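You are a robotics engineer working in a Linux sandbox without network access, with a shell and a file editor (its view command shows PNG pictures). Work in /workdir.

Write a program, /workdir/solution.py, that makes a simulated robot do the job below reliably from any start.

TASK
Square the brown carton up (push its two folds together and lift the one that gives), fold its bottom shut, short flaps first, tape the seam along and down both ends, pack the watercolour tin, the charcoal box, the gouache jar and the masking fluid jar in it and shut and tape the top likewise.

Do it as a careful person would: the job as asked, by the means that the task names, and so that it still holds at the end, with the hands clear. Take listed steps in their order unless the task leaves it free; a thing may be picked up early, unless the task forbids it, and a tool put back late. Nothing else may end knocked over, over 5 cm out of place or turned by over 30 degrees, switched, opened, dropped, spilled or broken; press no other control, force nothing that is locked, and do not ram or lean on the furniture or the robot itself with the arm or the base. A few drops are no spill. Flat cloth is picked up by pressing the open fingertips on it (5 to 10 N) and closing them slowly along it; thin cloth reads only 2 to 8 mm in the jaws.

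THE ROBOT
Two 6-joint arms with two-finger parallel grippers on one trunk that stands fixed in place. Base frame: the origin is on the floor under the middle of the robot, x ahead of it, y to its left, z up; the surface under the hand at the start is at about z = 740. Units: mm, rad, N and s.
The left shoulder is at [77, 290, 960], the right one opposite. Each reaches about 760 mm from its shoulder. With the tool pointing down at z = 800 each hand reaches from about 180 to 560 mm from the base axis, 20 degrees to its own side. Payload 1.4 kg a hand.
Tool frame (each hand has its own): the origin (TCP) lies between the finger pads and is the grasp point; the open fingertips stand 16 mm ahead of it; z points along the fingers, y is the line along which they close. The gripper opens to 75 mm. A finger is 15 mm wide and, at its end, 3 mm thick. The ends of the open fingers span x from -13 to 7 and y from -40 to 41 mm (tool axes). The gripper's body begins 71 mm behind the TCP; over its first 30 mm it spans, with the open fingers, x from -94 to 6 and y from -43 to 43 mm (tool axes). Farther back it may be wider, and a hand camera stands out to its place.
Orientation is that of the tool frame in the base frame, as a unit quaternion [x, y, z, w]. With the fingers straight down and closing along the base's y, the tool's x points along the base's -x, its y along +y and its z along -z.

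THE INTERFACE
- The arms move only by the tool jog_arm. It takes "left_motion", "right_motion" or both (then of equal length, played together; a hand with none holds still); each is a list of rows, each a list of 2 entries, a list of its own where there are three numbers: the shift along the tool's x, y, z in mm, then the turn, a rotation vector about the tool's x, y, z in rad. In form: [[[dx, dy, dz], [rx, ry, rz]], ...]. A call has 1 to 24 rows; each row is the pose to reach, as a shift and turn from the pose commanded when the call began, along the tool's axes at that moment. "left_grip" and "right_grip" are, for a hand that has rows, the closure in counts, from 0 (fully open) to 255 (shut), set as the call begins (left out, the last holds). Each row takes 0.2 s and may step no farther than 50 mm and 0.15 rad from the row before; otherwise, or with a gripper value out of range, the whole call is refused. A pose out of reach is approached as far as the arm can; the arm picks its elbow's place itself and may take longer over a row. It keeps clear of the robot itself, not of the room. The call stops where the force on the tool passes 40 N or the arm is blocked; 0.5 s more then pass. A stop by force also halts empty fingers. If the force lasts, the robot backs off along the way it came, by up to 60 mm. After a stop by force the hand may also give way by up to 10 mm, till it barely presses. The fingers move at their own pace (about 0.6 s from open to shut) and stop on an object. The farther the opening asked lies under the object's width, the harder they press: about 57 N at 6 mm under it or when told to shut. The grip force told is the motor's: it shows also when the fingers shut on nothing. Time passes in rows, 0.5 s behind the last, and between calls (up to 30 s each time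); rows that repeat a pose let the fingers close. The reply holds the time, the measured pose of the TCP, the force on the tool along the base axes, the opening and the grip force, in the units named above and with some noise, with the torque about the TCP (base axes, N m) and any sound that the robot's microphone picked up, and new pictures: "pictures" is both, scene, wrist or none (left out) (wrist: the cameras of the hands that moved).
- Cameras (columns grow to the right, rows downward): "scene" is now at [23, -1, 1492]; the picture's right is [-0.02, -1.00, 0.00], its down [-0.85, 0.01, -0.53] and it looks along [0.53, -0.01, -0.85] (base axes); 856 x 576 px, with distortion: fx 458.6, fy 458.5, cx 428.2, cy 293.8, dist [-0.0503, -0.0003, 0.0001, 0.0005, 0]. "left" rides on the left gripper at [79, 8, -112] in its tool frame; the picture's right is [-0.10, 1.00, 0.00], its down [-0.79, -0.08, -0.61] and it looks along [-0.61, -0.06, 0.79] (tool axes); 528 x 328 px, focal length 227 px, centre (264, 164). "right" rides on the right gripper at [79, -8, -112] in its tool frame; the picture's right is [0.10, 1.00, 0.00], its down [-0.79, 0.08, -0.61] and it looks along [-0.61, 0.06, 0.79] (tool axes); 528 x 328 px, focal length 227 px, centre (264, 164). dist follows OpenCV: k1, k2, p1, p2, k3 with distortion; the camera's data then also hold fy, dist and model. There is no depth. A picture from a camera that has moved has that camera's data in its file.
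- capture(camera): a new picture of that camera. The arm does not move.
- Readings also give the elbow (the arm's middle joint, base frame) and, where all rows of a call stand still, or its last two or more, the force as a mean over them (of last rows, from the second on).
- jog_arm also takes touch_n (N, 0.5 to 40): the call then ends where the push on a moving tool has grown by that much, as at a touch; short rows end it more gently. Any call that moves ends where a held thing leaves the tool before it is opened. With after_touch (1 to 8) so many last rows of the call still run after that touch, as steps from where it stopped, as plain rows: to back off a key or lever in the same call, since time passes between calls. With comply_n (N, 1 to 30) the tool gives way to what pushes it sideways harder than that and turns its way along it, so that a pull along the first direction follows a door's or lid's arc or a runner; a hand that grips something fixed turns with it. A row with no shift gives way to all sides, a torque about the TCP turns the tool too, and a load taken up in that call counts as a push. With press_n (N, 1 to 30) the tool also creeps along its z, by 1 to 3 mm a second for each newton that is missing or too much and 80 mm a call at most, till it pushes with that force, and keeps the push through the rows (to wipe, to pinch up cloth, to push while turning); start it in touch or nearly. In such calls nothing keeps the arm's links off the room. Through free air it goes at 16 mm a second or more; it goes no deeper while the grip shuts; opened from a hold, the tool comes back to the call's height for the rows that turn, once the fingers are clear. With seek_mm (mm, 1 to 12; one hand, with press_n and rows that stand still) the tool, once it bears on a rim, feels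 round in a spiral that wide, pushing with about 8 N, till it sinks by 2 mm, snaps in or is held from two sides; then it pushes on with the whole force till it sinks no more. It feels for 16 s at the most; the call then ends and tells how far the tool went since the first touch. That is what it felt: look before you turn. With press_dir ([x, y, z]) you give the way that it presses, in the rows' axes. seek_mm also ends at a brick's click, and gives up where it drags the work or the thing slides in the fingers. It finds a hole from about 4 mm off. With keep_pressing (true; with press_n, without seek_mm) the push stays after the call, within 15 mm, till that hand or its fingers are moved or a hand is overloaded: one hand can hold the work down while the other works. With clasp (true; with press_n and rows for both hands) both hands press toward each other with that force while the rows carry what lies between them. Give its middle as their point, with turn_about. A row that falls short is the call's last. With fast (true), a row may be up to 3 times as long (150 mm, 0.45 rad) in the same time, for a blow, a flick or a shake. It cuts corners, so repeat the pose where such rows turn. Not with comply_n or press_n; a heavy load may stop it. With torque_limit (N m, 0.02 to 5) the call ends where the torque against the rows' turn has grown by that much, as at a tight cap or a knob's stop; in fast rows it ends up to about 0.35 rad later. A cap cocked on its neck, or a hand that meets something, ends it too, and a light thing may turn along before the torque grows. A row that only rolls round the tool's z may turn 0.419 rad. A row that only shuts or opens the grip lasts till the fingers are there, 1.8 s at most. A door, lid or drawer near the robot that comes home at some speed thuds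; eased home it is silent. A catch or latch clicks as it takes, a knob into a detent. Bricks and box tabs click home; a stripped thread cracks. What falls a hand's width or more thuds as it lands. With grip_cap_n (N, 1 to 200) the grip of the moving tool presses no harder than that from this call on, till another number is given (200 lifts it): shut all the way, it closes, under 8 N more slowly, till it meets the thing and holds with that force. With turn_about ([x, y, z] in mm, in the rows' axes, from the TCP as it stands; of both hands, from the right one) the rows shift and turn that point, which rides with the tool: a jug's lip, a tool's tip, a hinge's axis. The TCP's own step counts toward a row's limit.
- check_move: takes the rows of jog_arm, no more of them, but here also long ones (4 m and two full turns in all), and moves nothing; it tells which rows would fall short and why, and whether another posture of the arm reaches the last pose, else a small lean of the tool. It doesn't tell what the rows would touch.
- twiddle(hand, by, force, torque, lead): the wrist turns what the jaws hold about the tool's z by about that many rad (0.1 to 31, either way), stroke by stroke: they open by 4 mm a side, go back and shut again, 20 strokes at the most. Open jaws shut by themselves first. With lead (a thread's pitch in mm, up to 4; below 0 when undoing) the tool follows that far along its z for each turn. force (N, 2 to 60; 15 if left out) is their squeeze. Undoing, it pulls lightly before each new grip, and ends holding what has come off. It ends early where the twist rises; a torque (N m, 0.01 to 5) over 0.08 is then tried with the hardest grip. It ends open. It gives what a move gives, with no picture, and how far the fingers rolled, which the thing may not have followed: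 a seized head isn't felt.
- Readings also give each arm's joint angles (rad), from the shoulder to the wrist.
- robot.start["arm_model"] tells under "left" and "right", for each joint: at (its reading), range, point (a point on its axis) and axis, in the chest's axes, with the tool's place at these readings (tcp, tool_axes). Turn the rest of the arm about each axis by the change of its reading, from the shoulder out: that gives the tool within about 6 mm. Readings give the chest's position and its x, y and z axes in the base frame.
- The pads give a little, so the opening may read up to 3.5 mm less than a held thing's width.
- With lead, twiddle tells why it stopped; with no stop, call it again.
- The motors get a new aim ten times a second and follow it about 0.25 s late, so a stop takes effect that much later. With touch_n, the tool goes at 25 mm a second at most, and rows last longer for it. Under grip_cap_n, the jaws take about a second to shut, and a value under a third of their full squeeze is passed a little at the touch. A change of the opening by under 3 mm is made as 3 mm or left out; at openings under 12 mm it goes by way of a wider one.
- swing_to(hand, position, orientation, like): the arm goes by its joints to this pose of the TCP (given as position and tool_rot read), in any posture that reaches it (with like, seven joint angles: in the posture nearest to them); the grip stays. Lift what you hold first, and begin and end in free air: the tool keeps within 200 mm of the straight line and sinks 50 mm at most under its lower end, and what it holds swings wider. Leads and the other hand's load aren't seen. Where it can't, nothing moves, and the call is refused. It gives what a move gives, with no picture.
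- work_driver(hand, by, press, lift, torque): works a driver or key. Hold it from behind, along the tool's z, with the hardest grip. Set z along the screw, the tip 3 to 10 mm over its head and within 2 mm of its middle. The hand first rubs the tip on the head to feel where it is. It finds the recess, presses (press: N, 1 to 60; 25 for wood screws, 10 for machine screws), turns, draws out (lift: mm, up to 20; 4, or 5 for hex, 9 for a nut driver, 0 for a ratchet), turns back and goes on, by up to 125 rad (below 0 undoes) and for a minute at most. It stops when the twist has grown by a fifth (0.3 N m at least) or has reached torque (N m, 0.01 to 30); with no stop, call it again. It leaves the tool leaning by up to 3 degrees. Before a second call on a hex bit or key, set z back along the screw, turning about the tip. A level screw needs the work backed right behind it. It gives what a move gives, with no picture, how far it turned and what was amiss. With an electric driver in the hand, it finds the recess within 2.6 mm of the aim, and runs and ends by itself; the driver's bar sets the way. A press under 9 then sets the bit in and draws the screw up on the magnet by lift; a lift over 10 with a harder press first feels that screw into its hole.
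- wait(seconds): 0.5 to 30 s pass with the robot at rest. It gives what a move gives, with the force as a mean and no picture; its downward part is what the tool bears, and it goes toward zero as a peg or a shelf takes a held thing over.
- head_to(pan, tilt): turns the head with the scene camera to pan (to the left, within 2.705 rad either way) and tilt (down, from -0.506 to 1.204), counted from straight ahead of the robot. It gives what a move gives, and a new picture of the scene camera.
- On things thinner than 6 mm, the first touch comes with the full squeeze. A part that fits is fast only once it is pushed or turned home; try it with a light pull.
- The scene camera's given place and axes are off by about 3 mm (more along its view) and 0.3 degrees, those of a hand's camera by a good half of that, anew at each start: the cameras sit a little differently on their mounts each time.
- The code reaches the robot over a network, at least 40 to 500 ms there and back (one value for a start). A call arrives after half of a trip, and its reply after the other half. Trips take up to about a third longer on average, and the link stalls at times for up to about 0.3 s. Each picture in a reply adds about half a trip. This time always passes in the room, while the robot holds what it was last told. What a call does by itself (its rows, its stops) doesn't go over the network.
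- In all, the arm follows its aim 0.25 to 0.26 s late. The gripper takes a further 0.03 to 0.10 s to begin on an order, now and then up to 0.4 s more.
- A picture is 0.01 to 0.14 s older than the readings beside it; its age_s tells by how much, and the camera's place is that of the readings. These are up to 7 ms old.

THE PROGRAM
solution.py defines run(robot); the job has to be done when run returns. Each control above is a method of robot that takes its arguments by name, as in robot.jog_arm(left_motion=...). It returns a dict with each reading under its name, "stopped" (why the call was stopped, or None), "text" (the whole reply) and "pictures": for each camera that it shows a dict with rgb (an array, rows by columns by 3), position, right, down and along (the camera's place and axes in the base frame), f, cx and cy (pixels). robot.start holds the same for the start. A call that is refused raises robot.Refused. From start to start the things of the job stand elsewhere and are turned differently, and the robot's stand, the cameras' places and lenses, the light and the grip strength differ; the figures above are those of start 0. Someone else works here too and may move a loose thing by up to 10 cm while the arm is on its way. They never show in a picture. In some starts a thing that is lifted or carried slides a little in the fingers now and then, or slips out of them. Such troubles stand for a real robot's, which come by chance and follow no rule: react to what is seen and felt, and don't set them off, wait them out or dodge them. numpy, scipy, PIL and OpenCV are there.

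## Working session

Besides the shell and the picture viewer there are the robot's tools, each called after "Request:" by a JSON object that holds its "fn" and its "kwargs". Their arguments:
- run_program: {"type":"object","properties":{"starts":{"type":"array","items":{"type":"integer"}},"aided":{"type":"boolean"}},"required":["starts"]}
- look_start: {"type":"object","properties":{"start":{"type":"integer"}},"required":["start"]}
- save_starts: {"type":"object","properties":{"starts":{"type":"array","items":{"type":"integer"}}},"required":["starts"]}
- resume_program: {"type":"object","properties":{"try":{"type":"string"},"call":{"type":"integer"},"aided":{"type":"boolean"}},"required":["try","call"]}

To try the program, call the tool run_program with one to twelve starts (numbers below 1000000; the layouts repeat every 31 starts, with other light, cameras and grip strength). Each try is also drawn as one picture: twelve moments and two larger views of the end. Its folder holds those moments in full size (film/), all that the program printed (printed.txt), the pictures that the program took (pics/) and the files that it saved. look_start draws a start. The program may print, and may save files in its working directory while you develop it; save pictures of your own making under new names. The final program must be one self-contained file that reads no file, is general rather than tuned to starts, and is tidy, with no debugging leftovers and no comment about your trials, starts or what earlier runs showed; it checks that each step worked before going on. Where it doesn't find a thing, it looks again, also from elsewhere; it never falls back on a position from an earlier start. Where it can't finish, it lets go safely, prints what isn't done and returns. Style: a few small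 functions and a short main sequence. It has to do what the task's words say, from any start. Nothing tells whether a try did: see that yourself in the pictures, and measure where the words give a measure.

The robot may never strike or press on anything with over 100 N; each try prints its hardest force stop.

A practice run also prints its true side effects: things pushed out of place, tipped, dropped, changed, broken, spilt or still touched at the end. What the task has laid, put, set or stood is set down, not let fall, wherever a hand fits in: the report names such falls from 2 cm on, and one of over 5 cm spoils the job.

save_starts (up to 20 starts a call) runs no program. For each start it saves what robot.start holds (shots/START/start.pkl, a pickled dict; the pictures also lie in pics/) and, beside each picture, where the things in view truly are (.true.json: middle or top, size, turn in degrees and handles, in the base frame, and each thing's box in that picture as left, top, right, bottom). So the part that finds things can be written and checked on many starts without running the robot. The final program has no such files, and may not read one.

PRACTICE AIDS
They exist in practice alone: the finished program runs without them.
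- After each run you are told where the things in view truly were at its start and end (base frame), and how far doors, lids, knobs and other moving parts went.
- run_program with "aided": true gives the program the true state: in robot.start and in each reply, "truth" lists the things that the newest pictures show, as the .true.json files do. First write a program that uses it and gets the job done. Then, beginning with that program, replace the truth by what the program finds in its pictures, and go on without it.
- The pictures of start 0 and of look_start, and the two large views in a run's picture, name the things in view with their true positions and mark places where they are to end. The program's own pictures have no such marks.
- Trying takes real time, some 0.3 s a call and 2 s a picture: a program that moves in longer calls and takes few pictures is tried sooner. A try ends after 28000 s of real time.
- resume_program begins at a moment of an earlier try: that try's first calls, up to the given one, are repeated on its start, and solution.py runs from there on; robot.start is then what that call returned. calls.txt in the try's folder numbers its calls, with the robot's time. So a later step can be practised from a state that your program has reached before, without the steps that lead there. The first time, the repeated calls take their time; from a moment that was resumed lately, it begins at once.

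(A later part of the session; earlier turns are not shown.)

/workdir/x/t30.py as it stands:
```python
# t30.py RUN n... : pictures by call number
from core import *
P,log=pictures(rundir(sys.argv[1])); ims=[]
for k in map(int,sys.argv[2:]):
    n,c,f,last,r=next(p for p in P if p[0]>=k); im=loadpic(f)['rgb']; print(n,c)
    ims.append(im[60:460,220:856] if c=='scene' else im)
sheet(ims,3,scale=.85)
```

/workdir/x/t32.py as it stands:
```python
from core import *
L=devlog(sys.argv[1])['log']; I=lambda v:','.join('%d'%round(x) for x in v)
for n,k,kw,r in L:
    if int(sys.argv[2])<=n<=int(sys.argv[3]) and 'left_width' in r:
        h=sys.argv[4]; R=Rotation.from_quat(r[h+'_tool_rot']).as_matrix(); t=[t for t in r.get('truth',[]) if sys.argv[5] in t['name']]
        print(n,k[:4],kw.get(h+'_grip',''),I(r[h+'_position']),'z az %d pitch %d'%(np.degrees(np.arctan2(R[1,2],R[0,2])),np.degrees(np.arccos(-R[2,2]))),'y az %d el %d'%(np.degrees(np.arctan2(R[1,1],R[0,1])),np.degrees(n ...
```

Request:
{"fn": "run_program", "kwargs": {"starts": [2,11,24,35,36,38,40,44,46,47,49,52], "aided": true}}

```text
start 2: the program ran to its end; ended at 1671 s after 943 calls; force stops 0; side effects: none; picture: runs/078_start2/film.png
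truly, at the start (base frame, mm): brown carton middle [382.0, -178.0, 742.0], turned -80.0 degrees; watercolour tin middle [353.0, 107.0, 751.0], turned -101.0 degrees; brown carton inside top [338.0, -185.0, 813.0], turned -80.0 degrees; charcoal box middle [234.0, 125.0, 753.0], turned -160.0 degrees; gouache jar middle [441.0, 2.0, 761.0], turned -25.0 degrees; masking fluid jar middle [558.0, 134.0, 761.0], turned -84.0 degrees; brown carton left wall middle [377.0, -148.0, 748.0], turned to 2.0 degrees (shut 90.0, open 0.0); brown carton left bottom flap middle [295.0, -163.0, 748.0], turned to 0.0 degrees (shut 90.0, open 0.0); brown carton front bottom flap middle [297.0, -193.0, 742.0], turned to 0.0 degrees (shut 90.0, open 0.0); brown carton left top flap middle [458.0, -133.0, 748.0], turned to 0.0 degrees (shut 90.0, open 0.0); brown carton front top flap middle [467.0, -162.0, 742.0], turned to 0.0 degrees (shut 90.0, open 0.0); brown carton back wall middle [407.0, -315.0, 751.0], turned to 178.0 degrees (shut 90.0, open 0.0); brown carton back bottom flap middle [322.0, -331.0, 751.0], turned to 0.0 degrees (shut 90.0, open 0.0); brown carton back top flap middle [492.0, -300.0, 751.0], turned to 0.0 degrees (shut 90.0, open 0.0); carton leaflet middle [669.0, -222.0, 873.0], turned -88.0 degrees
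truly, at the end (base frame, mm): frame side middle [322.0, -804.0, 827.0], turned -90.0 degrees; frame side middle [322.0, -871.0, 827.0], turned 90.0 degrees; wooden holder middle [322.0, -837.0, 753.0], turned -90.0 degrees; red tape gun middle [494.0, -574.0, 769.0], turned 4.0 degrees; glazing sheet middle [475.0, -830.0, 808.0], turned -90.0 degrees; small picture middle [535.0, -830.0, 808.0], turned -90.0 degrees
truly, parts that move: brown carton left wall turns from 90 (shut) to 0 (open) degrees: 2 at the start, 2 to 135 on the way, 87.3 at the end; brown carton left bottom flap turns from 90 (shut) to 0 (open) degrees: 0 at the start, 0 to 161.9 on the way, 89.7 at the end; brown carton front bottom flap turns from 90 (shut) to 0 (open) degrees: 0 at the start, 0 to 90.4 on the way, 90 at the end; brown carton left top flap turns from 90 (shut) to 0 (open) degrees: 0 at the start, -114.8 to 160.6 on the way, 90.1 at the end; brown carton front top flap turns from 90 (shut) to 0 (open) degrees: 0 at the start, -1.4 to 90.4 on the way, 90.3 at the end; brown carton back wall turns from 90 (shut) to 0 (open) degrees: 178 at the start, 45 to 178 on the way, 92.7 at the end; brown carton back bottom flap turns from 90 (shut) to 0 (open) degrees: 0 at the start, 0 to 90.4 on the way, 90 at the end; brown carton back top flap turns from 90 (shut) to 0 (open) degrees: 0 at the start, -1 to 90.4 on the way, 90.1 at the end
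DONE cpu 82

start 11: the program ran to its end; ended at 1407 s after 855 calls; force stops 0; side effects: none; picture: runs/078_start11/film.png
truly, at the start (base frame, mm): brown carton middle [475.0, -89.0, 742.0], turned -92.0 degrees; watercolour tin middle [730.0, 126.0, 751.0], turned 151.0 degrees; brown carton inside top [430.0, -87.0, 813.0], turned -92.0 degrees; charcoal box middle [436.0, 66.0, 753.0], turned -84.0 degrees; gouache jar middle [687.0, -66.0, 761.0], turned 105.0 degrees; masking fluid jar middle [565.0, 178.0, 761.0], turned -84.0 degrees; brown carton back bottom flap middle [384.0, -226.0, 751.0], turned to 0.0 degrees (shut 90.0, open 0.0); brown carton back wall middle [470.0, -229.0, 751.0], turned to 178.0 degrees (shut 90.0, open 0.0); brown carton front bottom flap middle [389.0, -86.0, 742.0], turned to 0.0 degrees (shut 90.0, open 0.0); brown carton left bottom flap middle [393.0, -56.0, 748.0], turned to 0.0 degrees (shut 90.0, open 0.0); brown carton left wall middle [476.0, -59.0, 748.0], turned to 2.0 degrees (shut 90.0, open 0.0); brown carton back top flap middle [556.0, -231.0, 751.0], turned to 0.0 degrees (shut 90.0, open 0.0); brown carton front top flap middle [561.0, -92.0, 742.0], turned to 0.0 degrees (shut 90.0, open 0.0); brown carton left top flap middle [558.0, -61.0, 748.0], turned to 0.0 degrees (shut 90.0, open 0.0); red tape gun middle [553.0, -535.0, 769.0], turned 26.0 degrees
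truly, at the end (base frame, mm): charcoal box middle [404.0, -136.0, 760.0], turned 54.0 degrees; frame side middle [472.0, -754.0, 827.0], turned -90.0 degrees; frame side middle [472.0, -821.0, 827.0], turned 90.0 degrees; wooden holder middle [472.0, -788.0, 753.0], turned -90.0 degrees; red tape gun middle [556.0, -538.0, 769.0], turned 25.0 degrees
truly, parts that move: brown carton back bottom flap turns from 90 (shut) to 0 (open) degrees: 0 at the start, 0 to 90.3 on the way, 89.9 at the end; brown carton back wall turns from 90 (shut) to 0 (open) degrees: 178 at the start, 45 to 178 on the way, 92.8 at the end; brown carton front bottom flap turns from 90 (shut) to 0 (open) degrees: 0 at the start, 0 to 90.4 on the way, 90 at the end; brown carton left bottom flap turns from 90 (shut) to 0 (open) degrees: 0 at the start, 0 to 164.1 on the way, 89.7 at the end; brown carton left wall turns from 90 (shut) to 0 (open) degrees: 2 at the start, 2 to 135 on the way, 87.2 at the end; brown carton back top flap turns from 90 (shut) to 0 (open) degrees: 0 at the start, -0.6 to 90.3 on the way, 90.1 at the end; brown carton front top flap turns from 90 (shut) to 0 (open) degrees: 0 at the start, -2.5 to 90.3 on the way, 90.3 at the end; brown carton left top flap turns from 90 (shut) to 0 (open) degrees: 0 at the start, -113.8 to 161.2 on the way, 90.1 at the end
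DONE cpu 80

start 24: the program ran to its end; ended at 1423 s after 850 calls; force stops 0; side effects: none; picture: runs/078_start24/film.png
truly, at the start (base frame, mm): brown carton middle [436.0, -149.0, 742.0], turned -75.0 degrees; watercolour tin middle [519.0, 96.0, 751.0], turned -38.0 degrees; brown carton inside top [393.0, -161.0, 813.0], turned -75.0 degrees; charcoal box middle [362.0, 94.0, 753.0], turned -24.0 degrees; gouache jar middle [458.0, 201.0, 761.0], turned 18.0 degrees; masking fluid jar middle [695.0, 24.0, 761.0], turned -28.0 degrees; brown carton left bottom flap middle [349.0, -142.0, 748.0], turned to 0.0 degrees (shut 90.0, open 0.0); brown carton front bottom flap middle [353.0, -172.0, 742.0], turned to 0.0 degrees (shut 90.0, open 0.0); brown carton left wall middle [428.0, -120.0, 748.0], turned to 2.0 degrees (shut 90.0, open 0.0); brown carton back bottom flap middle [389.0, -307.0, 751.0], turned to 0.0 degrees (shut 90.0, open 0.0); brown carton left top flap middle [508.0, -99.0, 748.0], turned to 0.0 degrees (shut 90.0, open 0.0); brown carton front top flap middle [519.0, -127.0, 742.0], turned to 0.0 degrees (shut 90.0, open 0.0); brown carton back wall middle [472.0, -284.0, 751.0], turned to 178.0 degrees (shut 90.0, open 0.0); brown carton back top flap middle [556.0, -262.0, 751.0], turned to 0.0 degrees (shut 90.0, open 0.0)
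truly, at the end (base frame, mm): charcoal box middle [392.0, -124.0, 760.0], turned 52.0 degrees; frame side middle [422.0, -754.0, 827.0], turned -90.0 degrees; frame side middle [422.0, -821.0, 827.0], turned 90.0 degrees; wooden holder middle [422.0, -788.0, 753.0], turned -90.0 degrees; red tape gun middle [504.0, -520.0, 769.0], turned 40.0 degrees
truly, parts that move: brown carton left bottom flap turns from 90 (shut) to 0 (open) degrees: 0 at the start, 0 to 164.5 on the way, 89.7 at the end; brown carton front bottom flap turns from 90 (shut) to 0 (open) degrees: 0 at the start, -1.6 to 90.4 on the way, 90 at the end; brown carton left wall turns from 90 (shut) to 0 (open) degrees: 2 at the start, 2 to 135 on the way, 88.4 at the end; brown carton back bottom flap turns from 90 (shut) to 0 (open) degrees: 0 at the start, -1.5 to 90.4 on the way, 89.9 at the end; brown carton left top flap turns from 90 (shut) to 0 (open) degrees: 0 at the start, -117.1 to 162.1 on the way, 90.1 at the end; brown carton front top flap turns from 90 (shut) to 0 (open) degrees: 0 at the start, -1.7 to 90.3 on the way, 90.3 at the end; brown carton back wall turns from 90 (shut) to 0 (open) degrees: 178 at the start, 45 to 178 on the way, 91.6 at the end; brown carton back top flap turns from 90 (shut) to 0 (open) degrees: 0 at the start, -0.8 to 90.4 on the way, 90.1 at the end
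DONE cpu 72

start 35: the program ran to its end; ended at 661 s after 393 calls; force stops 0; side effects: none; picture: runs/078_start35/film.png
truly, at the start (base frame, mm): brown carton middle [482.0, -230.0, 742.0], turned -90.0 degrees; watercolour tin middle [411.0, 2.0, 751.0], turned 138.0 degrees; brown carton inside top [437.0, -230.0, 813.0], turned -90.0 degrees; charcoal box middle [556.0, -67.0, 753.0], turned 43.0 degrees; gouache jar middle [544.0, 108.0, 761.0], turned -131.0 degrees; masking fluid jar middle [659.0, -42.0, 761.0], turned -160.0 degrees; brown carton left bottom flap middle [400.0, -200.0, 748.0], turned to 0.0 degrees (shut 90.0, open 0.0); brown carton front bottom flap middle [396.0, -230.0, 742.0], turned to 0.0 degrees (shut 90.0, open 0.0); brown carton left wall middle [482.0, -200.0, 748.0], turned to 2.0 degrees (shut 90.0, open 0.0); brown carton back bottom flap middle [396.0, -370.0, 751.0], turned to 0.0 degrees (shut 90.0, open 0.0); brown carton back wall middle [482.0, -370.0, 751.0], turned to 178.0 degrees (shut 90.0, open 0.0); brown carton left top flap middle [564.0, -200.0, 748.0], turned to 0.0 degrees (shut 90.0, open 0.0); brown carton front top flap middle [568.0, -230.0, 742.0], turned to 0.0 degrees (shut 90.0, open 0.0); brown carton back top flap middle [568.0, -370.0, 751.0], turned to 0.0 degrees (shut 90.0, open 0.0)
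truly, at the end (base frame, mm): charcoal box middle [593.0, 13.0, 753.0], turned 88.0 degrees; gouache jar middle [544.0, 108.0, 761.0], turned -131.0 degrees; frame side middle [422.0, -854.0, 827.0], turned -90.0 degrees; frame side middle [422.0, -921.0, 827.0], turned 90.0 degrees; wooden holder middle [422.0, -888.0, 753.0], turned -90.0 degrees
truly, parts that move: brown carton left bottom flap turns from 90 (shut) to 0 (open) degrees: 0 at the start, 0 to 164.1 on the way, 90.3 at the end; brown carton front bottom flap turns from 90 (shut) to 0 (open) degrees: 0 at the start, -2 to 90.4 on the way, 90.3 at the end; brown carton left wall turns from 90 (shut) to 0 (open) degrees: 2 at the start, 2 to 135 on the way, 88.8 at the end; brown carton back bottom flap turns from 90 (shut) to 0 (open) degrees: 0 at the start, -1.5 to 90.4 on the way, 90.3 at the end; brown carton back wall turns from 90 (shut) to 0 (open) degrees: 178 at the start, 45 to 178 on the way, 91.2 at the end; brown carton left top flap turns from 90 (shut) to 0 (open) degrees: 0 at the start, 0 to 1.4 on the way, 1.1 at the end; brown carton front top flap turns from 90 (shut) to 0 (open) degrees: 0 at the start, -1.8 to 3.2 on the way, 0.7 at the end; brown carton back top flap turns from 90 (shut) to 0 (open) degrees: 0 at the start, 0 to 1.4 on the way, 0.7 at the end
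ERR Trouble("the tape gun can't be found") ['experiment:2128', 'job:2123', 'attempt:1928', 'tape_seam:1793', 'take_gun:1676', 'move_thing:1152', 'approach:903', 'find:888'] cpu 37

start 36: the program ran to its end; ended at 1466 s after 752 calls; force stops 0; side effects: none; picture: runs/078_start36/film.png
truly, at the start (base frame, mm): brown carton middle [383.0, -264.0, 742.0], turned -80.0 degrees; watercolour tin middle [323.0, 24.0, 751.0], turned 91.0 degrees; brown carton inside top [339.0, -271.0, 813.0], turned -80.0 degrees; charcoal box middle [575.0, 43.0, 753.0], turned -178.0 degrees; gouache jar middle [368.0, -81.0, 761.0], turned -96.0 degrees; masking fluid jar middle [270.0, -90.0, 761.0], turned 74.0 degrees; brown carton front bottom flap middle [298.0, -278.0, 742.0], turned to 0.0 degrees (shut 90.0, open 0.0); brown carton left bottom flap middle [297.0, -248.0, 748.0], turned to 0.0 degrees (shut 90.0, open 0.0); brown carton back bottom flap middle [322.0, -416.0, 751.0], turned to 0.0 degrees (shut 90.0, open 0.0); brown carton left wall middle [378.0, -234.0, 748.0], turned to 2.0 degrees (shut 90.0, open 0.0); brown carton back wall middle [407.0, -402.0, 751.0], turned to 178.0 degrees (shut 90.0, open 0.0); brown carton left top flap middle [459.0, -220.0, 748.0], turned to 0.0 degrees (shut 90.0, open 0.0); brown carton front top flap middle [468.0, -249.0, 742.0], turned to 0.0 degrees (shut 90.0, open 0.0); brown carton back top flap middle [492.0, -387.0, 751.0], turned to 0.0 degrees (shut 90.0, open 0.0); red tape gun middle [445.0, -637.0, 769.0], turned 3.0 degrees; carton leaflet middle [712.0, -334.0, 873.0], turned -95.0 degrees
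truly, at the end (base frame, mm): charcoal box middle [402.0, -155.0, 760.0], turned 53.0 degrees; red tape gun middle [449.0, -639.0, 769.0], turned 2.0 degrees; frame side middle [322.0, -854.0, 827.0], turned -90.0 degrees; frame side middle [322.0, -921.0, 827.0], turned 90.0 degrees; wooden holder middle [322.0, -888.0, 753.0], turned -90.0 degrees; glazing sheet middle [475.0, -880.0, 808.0], turned -90.0 degrees
truly, parts that move: brown carton front bottom flap turns from 90 (shut) to 0 (open) degrees: 0 at the start, -1.4 to 90.4 on the way, 90 at the end; brown carton left bottom flap turns from 90 (shut) to 0 (open) degrees: 0 at the start, 0 to 164.7 on the way, 89.7 at the end; brown carton back bottom flap turns from 90 (shut) to 0 (open) degrees: 0 at the start, -1.3 to 90.4 on the way, 90 at the end; brown carton left wall turns from 90 (shut) to 0 (open) degrees: 2 at the start, 2 to 135 on the way, 87.2 at the end; brown carton back wall turns from 90 (shut) to 0 (open) degrees: 178 at the start, 45 to 178 on the way, 92.8 at the end; brown carton left top flap turns from 90 (shut) to 0 (open) degrees: 0 at the start, -114.1 to 161.2 on the way, 90.9 at the end; brown carton front top flap turns from 90 (shut) to 0 (open) degrees: 0 at the start, -1.8 to 90.4 on the way, 90.4 at the end; brown carton back top flap turns from 90 (shut) to 0 (open) degrees: 0 at the start, -1.2 to 90.4 on the way, 90.2 at the end
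DONE cpu 64

start 38: the program ran to its end; ended at 233 s after 155 calls; force stops 0; side effects: none; picture: runs/078_start38/film.png
truly, at the start (base frame, mm): watercolour tin middle [401.0, -51.0, 751.0], turned -63.0 degrees; brown carton inside top [344.0, -230.0, 813.0], turned -98.0 degrees; charcoal box middle [334.0, 54.0, 753.0], turned 101.0 degrees; gouache jar middle [620.0, 69.0, 761.0], turned -119.0 degrees; masking fluid jar middle [539.0, 11.0, 761.0], turned 151.0 degrees; brown carton back wall middle [367.0, -375.0, 751.0], turned to 178.0 degrees (shut 90.0, open 0.0); brown carton back bottom flap middle [282.0, -363.0, 751.0], turned to 0.0 degrees (shut 90.0, open 0.0); brown carton back top flap middle [453.0, -388.0, 751.0], turned to 0.0 degrees (shut 90.0, open 0.0); brown carton left wall middle [392.0, -207.0, 748.0], turned to 2.0 degrees (shut 90.0, open 0.0); brown carton front bottom flap middle [302.0, -224.0, 742.0], turned to 0.0 degrees (shut 90.0, open 0.0); brown carton front top flap middle [473.0, -249.0, 742.0], turned to 0.0 degrees (shut 90.0, open 0.0); brown carton left bottom flap middle [311.0, -195.0, 748.0], turned to 0.0 degrees (shut 90.0, open 0.0); brown carton left top flap middle [474.0, -219.0, 748.0], turned to 0.0 degrees (shut 90.0, open 0.0); red tape gun middle [460.0, -658.0, 769.0], turned 21.0 degrees
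truly, at the end (base frame, mm): brown carton inside top [409.0, -111.0, 906.0], turned -84.0 degrees; gouache jar middle [620.0, 69.0, 761.0], turned -119.0 degrees; red tape gun middle [460.0, -658.0, 769.0], turned 21.0 degrees; frame side middle [372.0, -854.0, 827.0], turned -90.0 degrees; frame side middle [372.0, -921.0, 827.0], turned 90.0 degrees; wooden holder middle [372.0, -888.0, 753.0], turned -90.0 degrees
truly, parts that move: brown carton back wall turns from 90 (shut) to 0 (open) degrees: 178 at the start, 45 to 178 on the way, 98.7 at the end; brown carton back bottom flap turns from 90 (shut) to 0 (open) degrees: 0 at the start, 0 to 0 on the way, 0 at the end; brown carton back top flap turns from 90 (shut) to 0 (open) degrees: 0 at the start, -0.2 to 0 on the way, -0.2 at the end; brown carton left wall turns from 90 (shut) to 0 (open) degrees: 2 at the start, 2 to 135 on the way, 81.3 at the end; brown carton front bottom flap turns from 90 (shut) to 0 (open) degrees: 0 at the start, 0 to 0.1 on the way, 0.1 at the end; brown carton front top flap turns from 90 (shut) to 0 (open) degrees: 0 at the start, 0 to 0.1 on the way, 0.1 at the end; brown carton left bottom flap turns from 90 (shut) to 0 (open) degrees: 0 at the start, 0 to 0 on the way, 0 at the end; brown carton left top flap turns from 90 (shut) to 0 (open) degrees: 0 at the start, 0 to 3.6 on the way, 1.1 at the end
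ERR Trouble("the left hand can't reach [ 401.  -20. 1019.]") ['experiment:2128', 'job:2123', 'attempt:1928', 'fold_short_flaps:1588', 'true_up:1565', 'approach:899', 'travel:453'] cpu 19

start 40: the program ran to its end; ended at 1247 s after 746 calls; force stops 0; side effects: none; picture: runs/078_start40/film.png
truly, at the start (base frame, mm): watercolour tin middle [431.0, 147.0, 751.0], turned -105.0 degrees; brown carton inside top [486.0, -102.0, 813.0], turned -112.0 degrees; charcoal box middle [538.0, 268.0, 753.0], turned 90.0 degrees; gouache jar middle [560.0, 110.0, 761.0], turned -83.0 degrees; masking fluid jar middle [566.0, 189.0, 761.0], turned 133.0 degrees; brown carton back bottom flap middle [394.0, -215.0, 751.0], turned to 0.0 degrees (shut 90.0, open 0.0); brown carton right bottom flap middle [386.0, -245.0, 744.0], turned to -0.0 degrees (shut 90.0, open 0.0); brown carton front bottom flap middle [448.0, -86.0, 742.0], turned to 0.0 degrees (shut 90.0, open 0.0); brown carton left bottom flap middle [463.0, -60.0, 748.0], turned to 0.0 degrees (shut 90.0, open 0.0); brown carton back wall middle [474.0, -248.0, 751.0], turned to 178.0 degrees (shut 90.0, open 0.0); brown carton left wall middle [539.0, -91.0, 748.0], turned to 2.0 degrees (shut 90.0, open 0.0); brown carton back top flap middle [554.0, -281.0, 751.0], turned to 0.0 degrees (shut 90.0, open 0.0); brown carton front top flap middle [607.0, -152.0, 742.0], turned to 0.0 degrees (shut 90.0, open 0.0); brown carton left top flap middle [615.0, -122.0, 748.0], turned to 0.0 degrees (shut 90.0, open 0.0)
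truly, at the end (base frame, mm): frame side middle [422.0, -704.0, 827.0], turned -90.0 degrees; frame side middle [422.0, -771.0, 827.0], turned 90.0 degrees; wooden holder middle [422.0, -737.0, 753.0], turned -90.0 degrees; red tape gun middle [465.0, -477.0, 769.0], turned 17.0 degrees; glazing sheet middle [575.0, -730.0, 808.0], turned -90.0 degrees
truly, parts that move: brown carton back bottom flap turns from 90 (shut) to 0 (open) degrees: 0 at the start, 0 to 90.4 on the way, 90 at the end; brown carton right bottom flap turns from 90 (shut) to 0 (open) degrees: -0 at the start, -0 to 162.7 on the way, 89.7 at the end; brown carton front bottom flap turns from 90 (shut) to 0 (open) degrees: 0 at the start, 0 to 90.4 on the way, 90 at the end; brown carton left bottom flap turns from 90 (shut) to 0 (open) degrees: 0 at the start, 0 to 164.1 on the way, 89.7 at the end; brown carton back wall turns from 90 (shut) to 0 (open) degrees: 178 at the start, 45 to 178 on the way, 92.8 at the end; brown carton left wall turns from 90 (shut) to 0 (open) degrees: 2 at the start, 2 to 135 on the way, 87.2 at the end; brown carton back top flap turns from 90 (shut) to 0 (open) degrees: 0 at the start, -0.9 to 90.4 on the way, 90.1 at the end; brown carton front top flap turns from 90 (shut) to 0 (open) degrees: 0 at the start, -1.3 to 90.3 on the way, 90.3 at the end
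DONE cpu 62

start 44: the program ran to its end; ended at 1205 s after 768 calls; force stops 0; side effects: none; picture: runs/078_start44/film.png
truly, at the start (base frame, mm): brown carton middle [382.0, -180.0, 742.0], turned -90.0 degrees; watercolour tin middle [296.0, -10.0, 751.0], turned 78.0 degrees; brown carton inside top [337.0, -180.0, 813.0], turned -90.0 degrees; charcoal box middle [373.0, 98.0, 753.0], turned -140.0 degrees; gouache jar middle [426.0, -14.0, 761.0], turned 150.0 degrees; masking fluid jar middle [534.0, 46.0, 761.0], turned -113.0 degrees; brown carton back bottom flap middle [296.0, -320.0, 751.0], turned to 0.0 degrees (shut 90.0, open 0.0); brown carton front bottom flap middle [296.0, -180.0, 742.0], turned to 0.0 degrees (shut 90.0, open 0.0); brown carton back wall middle [382.0, -320.0, 751.0], turned to 178.0 degrees (shut 90.0, open 0.0); brown carton left bottom flap middle [300.0, -150.0, 748.0], turned to 0.0 degrees (shut 90.0, open 0.0); brown carton left wall middle [382.0, -150.0, 748.0], turned to 2.0 degrees (shut 90.0, open 0.0); brown carton back top flap middle [468.0, -320.0, 751.0], turned to 0.0 degrees (shut 90.0, open 0.0); brown carton front top flap middle [468.0, -180.0, 742.0], turned to 0.0 degrees (shut 90.0, open 0.0); brown carton left top flap middle [464.0, -150.0, 748.0], turned to 0.0 degrees (shut 90.0, open 0.0); red tape gun middle [416.0, -566.0, 769.0], turned 10.0 degrees; carton leaflet middle [716.0, -250.0, 873.0], turned -90.0 degrees
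truly, at the end (base frame, mm): charcoal box middle [405.0, -156.0, 760.0], turned 52.0 degrees; red tape gun middle [413.0, -566.0, 769.0], turned 9.0 degrees; frame side middle [322.0, -804.0, 827.0], turned -90.0 degrees; frame side middle [322.0, -871.0, 827.0], turned 90.0 degrees; wooden holder middle [322.0, -837.0, 753.0], turned -90.0 degrees; glazing sheet middle [475.0, -830.0, 808.0], turned -90.0 degrees; small picture middle [535.0, -830.0, 808.0], turned -90.0 degrees
truly, parts that move: brown carton back bottom flap turns from 90 (shut) to 0 (open) degrees: 0 at the start, 0 to 90.4 on the way, 89.9 at the end; brown carton front bottom flap turns from 90 (shut) to 0 (open) degrees: 0 at the start, 0 to 90.4 on the way, 90 at the end; brown carton back wall turns from 90 (shut) to 0 (open) degrees: 178 at the start, 45 to 178 on the way, 91.7 at the end; brown carton left bottom flap turns from 90 (shut) to 0 (open) degrees: 0 at the start, 0 to 164.1 on the way, 89.7 at the end; brown carton left wall turns from 90 (shut) to 0 (open) degrees: 2 at the start, 2 to 135 on the way, 88.3 at the end; brown carton back top flap turns from 90 (shut) to 0 (open) degrees: 0 at the start, -1 to 90.4 on the way, 90.1 at the end; brown carton front top flap turns from 90 (shut) to 0 (open) degrees: 0 at the start, -1.9 to 90.4 on the way, 90.3 at the end; brown carton left top flap turns from 90 (shut) to 0 (open) degrees: 0 at the start, -114.8 to 161.7 on the way, 90 at the end
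DONE cpu 73

start 46: the program ran to its end; ended at 1446 s after 807 calls; force stops 0; side effects: none; picture: runs/078_start46/film.png
truly, at the start (base frame, mm): watercolour tin middle [237.0, -94.0, 751.0], turned -13.0 degrees; brown carton inside top [365.0, -225.0, 813.0], turned -78.0 degrees; charcoal box middle [342.0, 39.0, 753.0], turned -131.0 degrees; gouache jar middle [430.0, -64.0, 761.0], turned 8.0 degrees; masking fluid jar middle [493.0, 40.0, 761.0], turned -122.0 degrees; brown carton left bottom flap middle [322.0, -204.0, 748.0], turned to 0.0 degrees (shut 90.0, open 0.0); brown carton front bottom flap middle [325.0, -235.0, 742.0], turned to 0.0 degrees (shut 90.0, open 0.0); brown carton left wall middle [402.0, -186.0, 748.0], turned to 2.0 degrees (shut 90.0, open 0.0); brown carton back bottom flap middle [355.0, -371.0, 751.0], turned to 0.0 degrees (shut 90.0, open 0.0); brown carton back wall middle [439.0, -352.0, 751.0], turned to 178.0 degrees (shut 90.0, open 0.0); brown carton left top flap middle [483.0, -169.0, 748.0], turned to 0.0 degrees (shut 90.0, open 0.0); brown carton front top flap middle [493.0, -197.0, 742.0], turned to 0.0 degrees (shut 90.0, open 0.0); brown carton back top flap middle [523.0, -334.0, 751.0], turned to 0.0 degrees (shut 90.0, open 0.0); carton leaflet middle [727.0, -287.0, 873.0], turned -106.0 degrees; red tape gun middle [461.0, -617.0, 769.0], turned -3.0 degrees
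truly, at the end (base frame, mm): frame side middle [322.0, -854.0, 827.0], turned -90.0 degrees; red tape gun middle [467.0, -617.0, 769.0], turned -4.0 degrees; frame side middle [322.0, -921.0, 827.0], turned 90.0 degrees; wooden holder middle [322.0, -888.0, 753.0], turned -90.0 degrees; glazing sheet middle [475.0, -880.0, 808.0], turned -90.0 degrees
truly, parts that move: brown carton left bottom flap turns from 90 (shut) to 0 (open) degrees: 0 at the start, 0 to 164.2 on the way, 89.7 at the end; brown carton front bottom flap turns from 90 (shut) to 0 (open) degrees: 0 at the start, 0 to 90.4 on the way, 90.1 at the end; brown carton left wall turns from 90 (shut) to 0 (open) degrees: 2 at the start, 2 to 135 on the way, 87.2 at the end; brown carton back bottom flap turns from 90 (shut) to 0 (open) degrees: 0 at the start, 0 to 90.4 on the way, 90 at the end; brown carton back wall turns from 90 (shut) to 0 (open) degrees: 178 at the start, 45 to 178 on the way, 92.8 at the end; brown carton left top flap turns from 90 (shut) to 0 (open) degrees: 0 at the start, -114.4 to 161 on the way, 90.2 at the end; brown carton front top flap turns from 90 (shut) to 0 (open) degrees: 0 at the start, -1.5 to 90.4 on the way, 90.3 at the end; brown carton back top flap turns from 90 (shut) to 0 (open) degrees: 0 at the start, -1 to 90.4 on the way, 90.1 at the end
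DONE cpu 70

start 47: the program ran to its end; ended at 1441 s after 868 calls; force stops 0; side effects: none; picture: runs/078_start47/film.png
truly, at the start (base frame, mm): brown carton middle [496.0, -183.0, 742.0], turned -72.0 degrees; watercolour tin middle [490.0, -14.0, 751.0], turned 95.0 degrees; brown carton inside top [454.0, -197.0, 813.0], turned -72.0 degrees; charcoal box middle [480.0, 101.0, 753.0], turned -146.0 degrees; gouache jar middle [584.0, 68.0, 761.0], turned -14.0 degrees; masking fluid jar middle [687.0, 111.0, 761.0], turned -32.0 degrees; brown carton left bottom flap middle [409.0, -181.0, 748.0], turned to 0.0 degrees (shut 90.0, open 0.0); brown carton front bottom flap middle [415.0, -210.0, 742.0], turned to 0.0 degrees (shut 90.0, open 0.0); brown carton left wall middle [487.0, -154.0, 748.0], turned to 2.0 degrees (shut 90.0, open 0.0); brown carton back bottom flap middle [459.0, -343.0, 751.0], turned to 0.0 degrees (shut 90.0, open 0.0); brown carton left top flap middle [565.0, -128.0, 748.0], turned to 0.0 degrees (shut 90.0, open 0.0); brown carton back wall middle [541.0, -316.0, 751.0], turned to 178.0 degrees (shut 90.0, open 0.0); brown carton front top flap middle [578.0, -156.0, 742.0], turned to 0.0 degrees (shut 90.0, open 0.0); brown carton back top flap middle [623.0, -288.0, 751.0], turned to 0.0 degrees (shut 90.0, open 0.0)
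truly, at the end (base frame, mm): charcoal box middle [399.0, -151.0, 760.0], turned 51.0 degrees; frame side middle [472.0, -804.0, 827.0], turned -90.0 degrees; frame side middle [472.0, -871.0, 827.0], turned 90.0 degrees; wooden holder middle [472.0, -837.0, 753.0], turned -90.0 degrees
truly, parts that move: brown carton left bottom flap turns from 90 (shut) to 0 (open) degrees: 0 at the start, 0 to 163.7 on the way, 89.7 at the end; brown carton front bottom flap turns from 90 (shut) to 0 (open) degrees: 0 at the start, 0 to 90.3 on the way, 90 at the end; brown carton left wall turns from 90 (shut) to 0 (open) degrees: 2 at the start, 2 to 135 on the way, 87.3 at the end; brown carton back bottom flap turns from 90 (shut) to 0 (open) degrees: 0 at the start, 0 to 90.3 on the way, 90 at the end; brown carton left top flap turns from 90 (shut) to 0 (open) degrees: 0 at the start, -113.5 to 161.5 on the way, 90 at the end; brown carton back wall turns from 90 (shut) to 0 (open) degrees: 178 at the start, 45 to 178 on the way, 92.7 at the end; brown carton front top flap turns from 90 (shut) to 0 (open) degrees: 0 at the start, -2.7 to 90.4 on the way, 90.3 at the end; brown carton back top flap turns from 90 (shut) to 0 (open) degrees: 0 at the start, -0.6 to 90.4 on the way, 90.1 at the end
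DONE cpu 72

start 49: the program ran to its end; ended at 892 s after 459 calls; force stops 0; side effects: none; picture: runs/078_start49/film.png
truly, at the start (base frame, mm): watercolour tin middle [519.0, 40.0, 751.0], turned 143.0 degrees; brown carton inside top [472.0, -197.0, 813.0], turned -109.0 degrees; charcoal box middle [413.0, 44.0, 753.0], turned 3.0 degrees; gouache jar middle [636.0, 61.0, 761.0], turned 46.0 degrees; masking fluid jar middle [615.0, 139.0, 761.0], turned 103.0 degrees; brown carton front bottom flap middle [432.0, -183.0, 742.0], turned to 0.0 degrees (shut 90.0, open 0.0); brown carton left bottom flap middle [446.0, -156.0, 748.0], turned to 0.0 degrees (shut 90.0, open 0.0); brown carton back bottom flap middle [387.0, -316.0, 751.0], turned to 0.0 degrees (shut 90.0, open 0.0); brown carton left wall middle [524.0, -183.0, 748.0], turned to 2.0 degrees (shut 90.0, open 0.0); brown carton back wall middle [468.0, -344.0, 751.0], turned to 178.0 degrees (shut 90.0, open 0.0); brown carton left top flap middle [602.0, -210.0, 748.0], turned to 0.0 degrees (shut 90.0, open 0.0); brown carton front top flap middle [596.0, -239.0, 742.0], turned to 0.0 degrees (shut 90.0, open 0.0); brown carton back top flap middle [550.0, -372.0, 751.0], turned to 0.0 degrees (shut 90.0, open 0.0)
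truly, at the end (base frame, mm): brown carton middle [514.0, -211.0, 742.0], turned -109.0 degrees; watercolour tin middle [440.0, 1.0, 751.0], turned 50.0 degrees; charcoal box middle [603.0, -16.0, 753.0], turned 92.0 degrees; gouache jar middle [636.0, 61.0, 761.0], turned 46.0 degrees; masking fluid jar middle [615.0, 139.0, 761.0], turned 103.0 degrees; brown carton left bottom flap middle [446.0, -156.0, 748.0], turned to 0.0 degrees (shut 90.0, open 0.0); brown carton front bottom flap middle [432.0, -183.0, 742.0], turned to 0.0 degrees (shut 90.0, open 0.0); brown carton left wall middle [524.0, -183.0, 748.0], turned to 2.0 degrees (shut 90.0, open 0.0); brown carton left top flap middle [602.0, -210.0, 748.0], turned to 0.0 degrees (shut 90.0, open 0.0); brown carton front top flap middle [596.0, -239.0, 742.0], turned to 0.0 degrees (shut 90.0, open 0.0); brown carton back bottom flap middle [387.0, -316.0, 751.0], turned to 0.0 degrees (shut 90.0, open 0.0); brown carton back wall middle [468.0, -344.0, 751.0], turned to 178.0 degrees (shut 90.0, open 0.0); brown carton back top flap middle [550.0, -372.0, 751.0], turned to 0.0 degrees (shut 90.0, open 0.0); carton leaflet middle [831.0, -129.0, 873.0], turned -99.0 degrees
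truly, parts that move: brown carton front bottom flap turns from 90 (shut) to 0 (open) degrees: 0 at the start, 0 to 0 on the way, 0 at the end; brown carton left bottom flap turns from 90 (shut) to 0 (open) degrees: 0 at the start, 0 to 0 on the way, 0 at the end; brown carton back bottom flap turns from 90 (shut) to 0 (open) degrees: 0 at the start, 0 to 0 on the way, 0 at the end; brown carton left wall turns from 90 (shut) to 0 (open) degrees: 2 at the start, 2 to 2 on the way, 2 at the end; brown carton back wall turns from 90 (shut) to 0 (open) degrees: 178 at the start, 178 to 178 on the way, 178 at the end; brown carton left top flap turns from 90 (shut) to 0 (open) degrees: 0 at the start, 0 to 0 on the way, 0 at the end; brown carton front top flap turns from 90 (shut) to 0 (open) degrees: 0 at the start, 0 to 0 on the way, 0 at the end; brown carton back top flap turns from 90 (shut) to 0 (open) degrees: 0 at the start, 0 to 0 on the way, 0 at the end
ERR Trouble('no hand can move the watercolour tin') ['experiment:2128', 'job:2123', 'attempt:1928', 'square_up:1407', 'place_flat:1332', 'clear:1187', 'attempt:1928', 'move_thing:1152', 'approach:896' cpu 197

start 52: the program ran to its end; ended at 1812 s after 891 calls; force stops 0; side effects: none; picture: runs/078_start52/film.png
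truly, at the start (base frame, mm): watercolour tin middle [463.0, 86.0, 751.0], turned -104.0 degrees; brown carton inside top [465.0, -111.0, 813.0], turned -94.0 degrees; charcoal box middle [330.0, 95.0, 753.0], turned 14.0 degrees; gouache jar middle [623.0, 57.0, 761.0], turned -134.0 degrees; masking fluid jar middle [468.0, 174.0, 761.0], turned -171.0 degrees; brown carton back bottom flap middle [414.0, -248.0, 751.0], turned to 0.0 degrees (shut 90.0, open 0.0); brown carton front bottom flap middle [423.0, -108.0, 742.0], turned to 0.0 degrees (shut 90.0, open 0.0); brown carton left bottom flap middle [429.0, -79.0, 748.0], turned to 0.0 degrees (shut 90.0, open 0.0); brown carton back wall middle [500.0, -254.0, 751.0], turned to 178.0 degrees (shut 90.0, open 0.0); brown carton left wall middle [511.0, -84.0, 748.0], turned to 2.0 degrees (shut 90.0, open 0.0); brown carton back top flap middle [586.0, -260.0, 751.0], turned to 0.0 degrees (shut 90.0, open 0.0); brown carton front top flap middle [596.0, -120.0, 742.0], turned to 0.0 degrees (shut 90.0, open 0.0); brown carton left top flap middle [594.0, -90.0, 748.0], turned to 0.0 degrees (shut 90.0, open 0.0); red tape gun middle [486.0, -451.0, 769.0], turned 28.0 degrees
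truly, at the end (base frame, mm): frame side middle [372.0, -754.0, 827.0], turned -90.0 degrees; frame side middle [372.0, -821.0, 827.0], turned 90.0 degrees; wooden holder middle [372.0, -788.0, 753.0], turned -90.0 degrees; red tape gun middle [488.0, -449.0, 769.0], turned 27.0 degrees; glazing sheet middle [525.0, -780.0, 808.0], turned -90.0 degrees
truly, parts that move: brown carton back bottom flap turns from 90 (shut) to 0 (open) degrees: 0 at the start, 0 to 90.4 on the way, 90 at the end; brown carton front bottom flap turns from 90 (shut) to 0 (open) degrees: 0 at the start, 0 to 90.4 on the way, 90 at the end; brown carton left bottom flap turns from 90 (shut) to 0 (open) degrees: 0 at the start, 0 to 163.2 on the way, 89.7 at the end; brown carton back wall turns from 90 (shut) to 0 (open) degrees: 178 at the start, 45 to 178 on the way, 92.8 at the end; brown carton left wall turns from 90 (shut) to 0 (open) degrees: 2 at the start, 2 to 135 on the way, 87.2 at the end; brown carton back top flap turns from 90 (shut) to 0 (open) degrees: 0 at the start, -1.5 to 90.4 on the way, 90.1 at the end; brown carton front top flap turns from 90 (shut) to 0 (open) degrees: 0 at the start, -1.4 to 90.4 on the way, 90.4 at the end; brown carton left top flap turns from 90 (shut) to 0 (open) degrees: 0 at the start, -115.9 to 161.9 on the way, 92 at the end
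DONE cpu 83
```

```bash
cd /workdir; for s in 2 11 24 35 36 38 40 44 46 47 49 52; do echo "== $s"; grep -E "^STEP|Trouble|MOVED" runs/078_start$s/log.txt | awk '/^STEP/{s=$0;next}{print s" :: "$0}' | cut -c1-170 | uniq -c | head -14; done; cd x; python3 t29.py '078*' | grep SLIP
```

```text
== 2
      1 STEP 1 square_up ::   MOVED ('gouache jar', (np.float64(92.2450963846815), np.float64(0.0)))
      1 STEP 5 tape_seam :: Trouble: no tape comes off the roll.
      1 STEP 5 tape_seam :: Trouble: the tape has a gap.
== 11
      1 STEP 1 square_up :: Trouble: the gouache jar has been moved.
      1 STEP 1 square_up :: Trouble: the fingers don't get round the gouache jar.
      1 STEP 19 return_gun :: Trouble: no hand can move the tape gun.
== 24
      1 STEP 1 square_up ::   MOVED ('masking fluid jar', (np.float64(15.148681118202266), np.float64(0.0)))
      1 STEP 5 tape_seam :: Trouble: a move ended early: stopped in row 5 (right hand): the held thing left the tool; the commanded pose is now the measured one.
      1 STEP 5 tape_seam :: Trouble: a move ended early: stopped in row 1 (right hand): the held thing left the tool; the commanded pose is now the measured one.
      1 STEP 11 pack watercolour tin ::   MOVED ('watercolour tin', (np.float64(69.03272699381522), np.float64(0.0019222187060083788)))
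      1 STEP 11 pack watercolour tin :: Trouble: a move ended early: stopped in row 4 (right hand): the held thing left the tool; the commanded pose is now the measured one.
== 35
      1 STEP 5 tape_seam :: Trouble: a move ended early: stopped in row 13 (right hand): the held thing left the tool; the commanded pose is now the measured one.
      3 STEP 5 tape_seam :: Trouble: the tape gun can't be found.
      1 STEP 5 tape_seam :: ERR Trouble("the tape gun can't be found") ['experiment:2128', 'job:2123', 'attempt:1928', 'tape_seam:1793', 'take_gun:1676', 'move_thing:1152', 'appr
== 36
== 38
      1 STEP 3 fold_short_flaps :: Trouble: the left hand can't reach [ 401.  -20. 1019.].
      1 STEP 3 fold_short_flaps :: Trouble: the left hand can't reach [ 402.  -20. 1019.].
      2 STEP 3 fold_short_flaps :: Trouble: the left hand can't reach [ 401.  -20. 1019.].
      1 STEP 3 fold_short_flaps :: ERR Trouble("the left hand can't reach [ 401.  -20. 1019.]") ['experiment:2128', 'job:2123', 'attempt:1928', 'fold_short_flaps:1588', 'true_up:
== 40
      1 STEP 19 return_gun :: Trouble: a move ended early: stopped in row 19 (right hand): the held thing left the tool; the commanded pose is now the measured one.
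== 44
      1 STEP 12 pack charcoal box ::   MOVED ('charcoal box', (np.float64(77.66866822384756), np.float64(0.0011645528238611027)))
== 46
      1 STEP 13 pack gouache jar :: Trouble: a move ended early: stopped in row 4 (right hand): the held thing left the tool; the commanded pose is now the measured one.
== 47
      2 STEP 0 get_ready :: Trouble: the charcoal box can't be found.
      1 STEP 11 pack watercolour tin :: Trouble: a move ended early: stopped in row 7 (right hand): the held thing left the tool; the commanded pose is now the measured one.
      1 STEP 19 return_gun :: Trouble: a move ended early: stopped in row 18 (right hand): the held thing left the tool; the commanded pose is now the measured one.
== 49
      1 STEP 1 square_up :: Trouble: no hand can move the watercolour tin.
      1 STEP 1 square_up ::   MOVED ('watercolour tin', (np.float64(93.08223756692408), np.float64(0.0061097127590637335)))
     19 STEP 1 square_up :: Trouble: no hand can move the watercolour tin.
      1 STEP 1 square_up :: ERR Trouble('no hand can move the watercolour tin') ['experiment:2128', 'job:2123', 'attempt:1928', 'square_up:1407', 'place_flat:1332', 'clear:1187',
== 52
      1 STEP 1 square_up ::   MOVED ('watercolour tin', (np.float64(75.22486042980425), np.float64(0.04102365023248318)))
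      1 STEP 5 tape_seam :: Trouble: a move ended early: stopped in row 13 (right hand): the held thing left the tool; the commanded pose is now the measured one.
      1 STEP 5 tape_seam ::   MOVED ('tape gun', (np.float64(80.61966331130988), np.float64(2.9468381958018295)))
      1 STEP 5 tape_seam :: Trouble: the right hand can't reach [ 533. -188.  830.].
078_start24 256 SLIP red tape dt 1.9 moved 4,-3,47 path 47 -> [511.0, -522.0, 769.0] 0
078_start24 276 SLIP red tape dt 3.0 moved 3,0,50 path 52 -> [505.0, -520.0, 769.0] 0
078_start24 500 SLIP watercol dt 1.8 moved 0,0,42 path 42 -> [426.0, -9.0, 751.0] 0
078_start35 306 SLIP red tape dt 105.4 moved 137,328,219 path 2048 -> [629.0, -150.0, 791.0] 90
078_start40 736 SLIP red tape dt 6.7 moved 22,6,48 path 63 -> [465.0, -477.0, 769.0] 0
078_start46 534 SLIP gouache  dt 1.9 moved 1,0,41 path 41 -> [288.0, 47.0, 761.0] 0
078_start47 488 SLIP watercol dt 4.3 moved -10,-38,154 path 160 -> [410.0, -23.0, 751.0] 0
078_start47 839 SLIP red tape dt 6.7 moved 141,-9,56 path 180 -> [574.0, -576.0, 769.0] 0
078_start52 272 SLIP red tape dt 44.8 moved 110,209,190 path 402 -> [522.0, -234.0, 769.0] 0
```

```bash
cd /workdir; cat runs/078_start*/log.txt | grep -E "last look|put look" | awk '{k=$1" "$4; n=NF; s=$(n-2); d=$(n-1); c[k]++; if(s<0.62)z[k]++; if(s<0.8)l[k]++; if(d>8)f[k]++; m[k]+=s; dd[k]+=d} END{for(k in c) printf "%s n=%d zero=%d low=%d far=%d mean %.2f d %.1f\n",k,c[k],z[k],l[k],f[k],m[k]/c[k],dd[k]/c[k]}' | sort; grep -E "last look|put look" runs/078_start*/log.txt | awk '{n=NF; if($(n-2)<0.7||$(n-1)>10) print}' | sed 's#runs/078_##; s#/log.txt:##' | head -50
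```

```text
last charcoal n=27 zero=0 low=0 far=0 mean 0.97 d 1.7
last gouache n=26 zero=5 low=10 far=1 mean 0.69 d 2.2
last masking n=24 zero=1 low=5 far=0 mean 0.86 d 1.8
last tape n=39 zero=4 low=32 far=0 mean 0.67 d 1.1
last watercolour n=45 zero=2 low=5 far=0 mean 0.87 d 1.5
put charcoal n=18 zero=0 low=1 far=1 mean 0.95 d 3.8
put gouache n=14 zero=2 low=7 far=0 mean 0.72 d 2.9
put masking n=15 zero=1 low=2 far=1 mean 0.87 d 4.7
put tape n=33 zero=0 low=13 far=5 mean 0.81 d 5.8
put watercolour n=34 zero=0 low=2 far=1 mean 0.96 d 3.6
start11   last look #55 gouache jar 0.75 29 0.00
start11   last look #71 gouache jar 0.00 0 0.00
start11   last look #88 gouache jar 0.00 0 0.00
start11   put look #99 gouache jar 0.00 0 0.00
start11   last look #252 tape gun 0.62 0 0.01
start11   put look #441 masking fluid jar 0.92 20 0.00
start11   last look #457 gouache jar 0.00 0 0.00
start11   put look #468 gouache jar 0.00 0 0.00
start11   last look #499 watercolour tin 0.00 0 0.00
start11   put look #510 watercolour tin 0.78 33 0.01
start11   last look #601 gouache jar 0.67 2 0.00
start11   put look #612 gouache jar 0.68 3 0.00
start11   last look #774 tape gun 0.00 0 0.00
start11   put look #833 tape gun 0.68 3 0.01
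start2   put look #468 tape gun 0.86 11 0.01
start24   last look #81 masking fluid jar 0.00 0 0.00
start24   put look #92 masking fluid jar 0.00 0 0.00
start24   last look #478 watercolour tin 0.00 0 0.00
start24   put look #603 gouache jar 0.69 1 0.00
start24   last look #769 tape gun 0.68 3 0.01
start35   last look #230 tape gun 0.68 4 0.00
start36   last look #229 tape gun 0.00 0 0.00
start36   last look #248 tape gun 0.67 1 0.01
start36   last look #516 gouache jar 0.00 0 0.00
start36   last look #651 tape gun 0.65 2 0.01
start36   last look #737 tape gun 0.00 0 0.00
start36   put look #748 tape gun 0.64 7 0.01
start40   last look #207 tape gun 0.65 1 0.01
start40   last look #647 tape gun 0.69 1 0.00
start44   last look #528 gouache jar 0.62 2 0.00
start46   last look #93 watercolour tin 0.69 1 0.01
start46   put look #262 tape gun 0.76 18 0.01
start47   put look #864 tape gun 0.82 16 0.02
start49   last look #58 watercolour tin 0.66 6 0.00
start52   last look #324 tape gun 0.00 0 0.00
start52   put look #336 tape gun 0.90 21 0.02
start52   last look #632 gouache jar 0.00 0 0.00
```

```bash
cd /workdir/x; python3 t32.py 078_start35 300 310 right gun | cut -c1-190; python3 t32.py 078_start52 268 275 right gun | cut -c1-190; rm -f a.png; python3 t30.py 078_start35 307 320 325 330 335 345
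```

```text
300 jog_  202,29,1001 z az 40 pitch 81 y az 145 el -61 w21 q2 2.63 F -4,2,-2 ('245,-6,980', 54.0, 89) 
301 jog_  204,28,1043 z az 40 pitch 82 y az 144 el -60 w21 q2 2.53 F -2,2,-6 ('246,-7,1019', 54.0, 89) 
302 jog_  185,43,1038 z az 41 pitch 81 y az 147 el -60 w21 q2 2.49 F 0,-2,-4 ('231,6,1015', 54.0, 88) 
303 jog_  525,-210,1182 z az 52 pitch 74 y az 143 el -5 w21 q2 1.30 F -2,2,-6 ('535,-223,1123', -81.0, 89) 
305 jog_  525,-209,1182 z az 52 pitch 74 y az 143 el -4 w21 q2 1.30 F -3,1,-6 ('534,-223,1123', -85.0, 89) 
306 jog_  557,-238,987 z az 51 pitch 57 y az 146 el -8 w0 q2 1.58 F 0,0,2 ('629,-150,791', -27.0, 90) stopped in row 13 (right hand): the held thing left the tool
307 jog_  557,-238,988 z az 51 pitch 57 y az 146 el -8 w0 q2 1.58 F 0,1,0 ('632,-144,789', -27.0, 90) 
308 jog_  557,-238,988 z az 51 pitch 57 y az 146 el -8 w0 q2 1.58 F 1,0,0 ('632,-144,789', -27.0, 90) 
309 swin  557,-238,988 z az 51 pitch 57 y az 146 el -8 w0 q2 1.58 F 0,0,0 ('632,-144,789', -27.0, 90) 
310 jog_  531,-273,1039 z az 51 pitch 57 y az 146 el -8 w0 q2 1.46 F 0,1,0 ('632,-144,789', -27.0, 90) 
268 jog_  460,-491,847 z az -176 pitch 0 y az 28 el 0 w21 q2 0.99 F -3,1,-4 ('421,-461,834', 208.0, 18) 
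269 jog_  452,-449,890 z az 3 pitch 15 y az 87 el 1 w21 q2 1.49 F 3,-2,-3 ('404,-467,867', 266.0, 34) 
270 jog_  419,-447,920 z az 57 pitch 29 y az 135 el 6 w21 q2 1.47 F 0,-1,-6 ('400,-488,885', -50.0, 46) 
271 jog_  418,-445,932 z az 60 pitch 35 y az 145 el 3 w21 q2 1.47 F 0,0,-5 ('408,-487,894', -36.0, 51) 
272 jog_  528,-305,956 z az 52 pitch 43 y az 144 el -2 w0 q2 1.42 F 0,-1,0 ('522,-234,769', -20.0, 0) stopped in row 13 (right hand): the held thing left the tool
273 jog_  528,-305,956 z az 52 pitch 43 y az 144 el -2 w0 q2 1.42 F 1,1,2 ('522,-234,769', -20.0, 0) 
274 jog_  506,-332,1018 z az 52 pitch 42 y az 144 el -2 w0 q2 1.23 F -2,1,-2 ('522,-234,769', -20.0, 0) 
275 swin  505,-332,1020 z az 52 pitch 43 y az 144 el -2 w0 q2 1.22 F -2,1,-2 ('522,-234,769', -20.0, 0) 
314 scene
321 scene
326 left
330 right
342 scene
345 right
```

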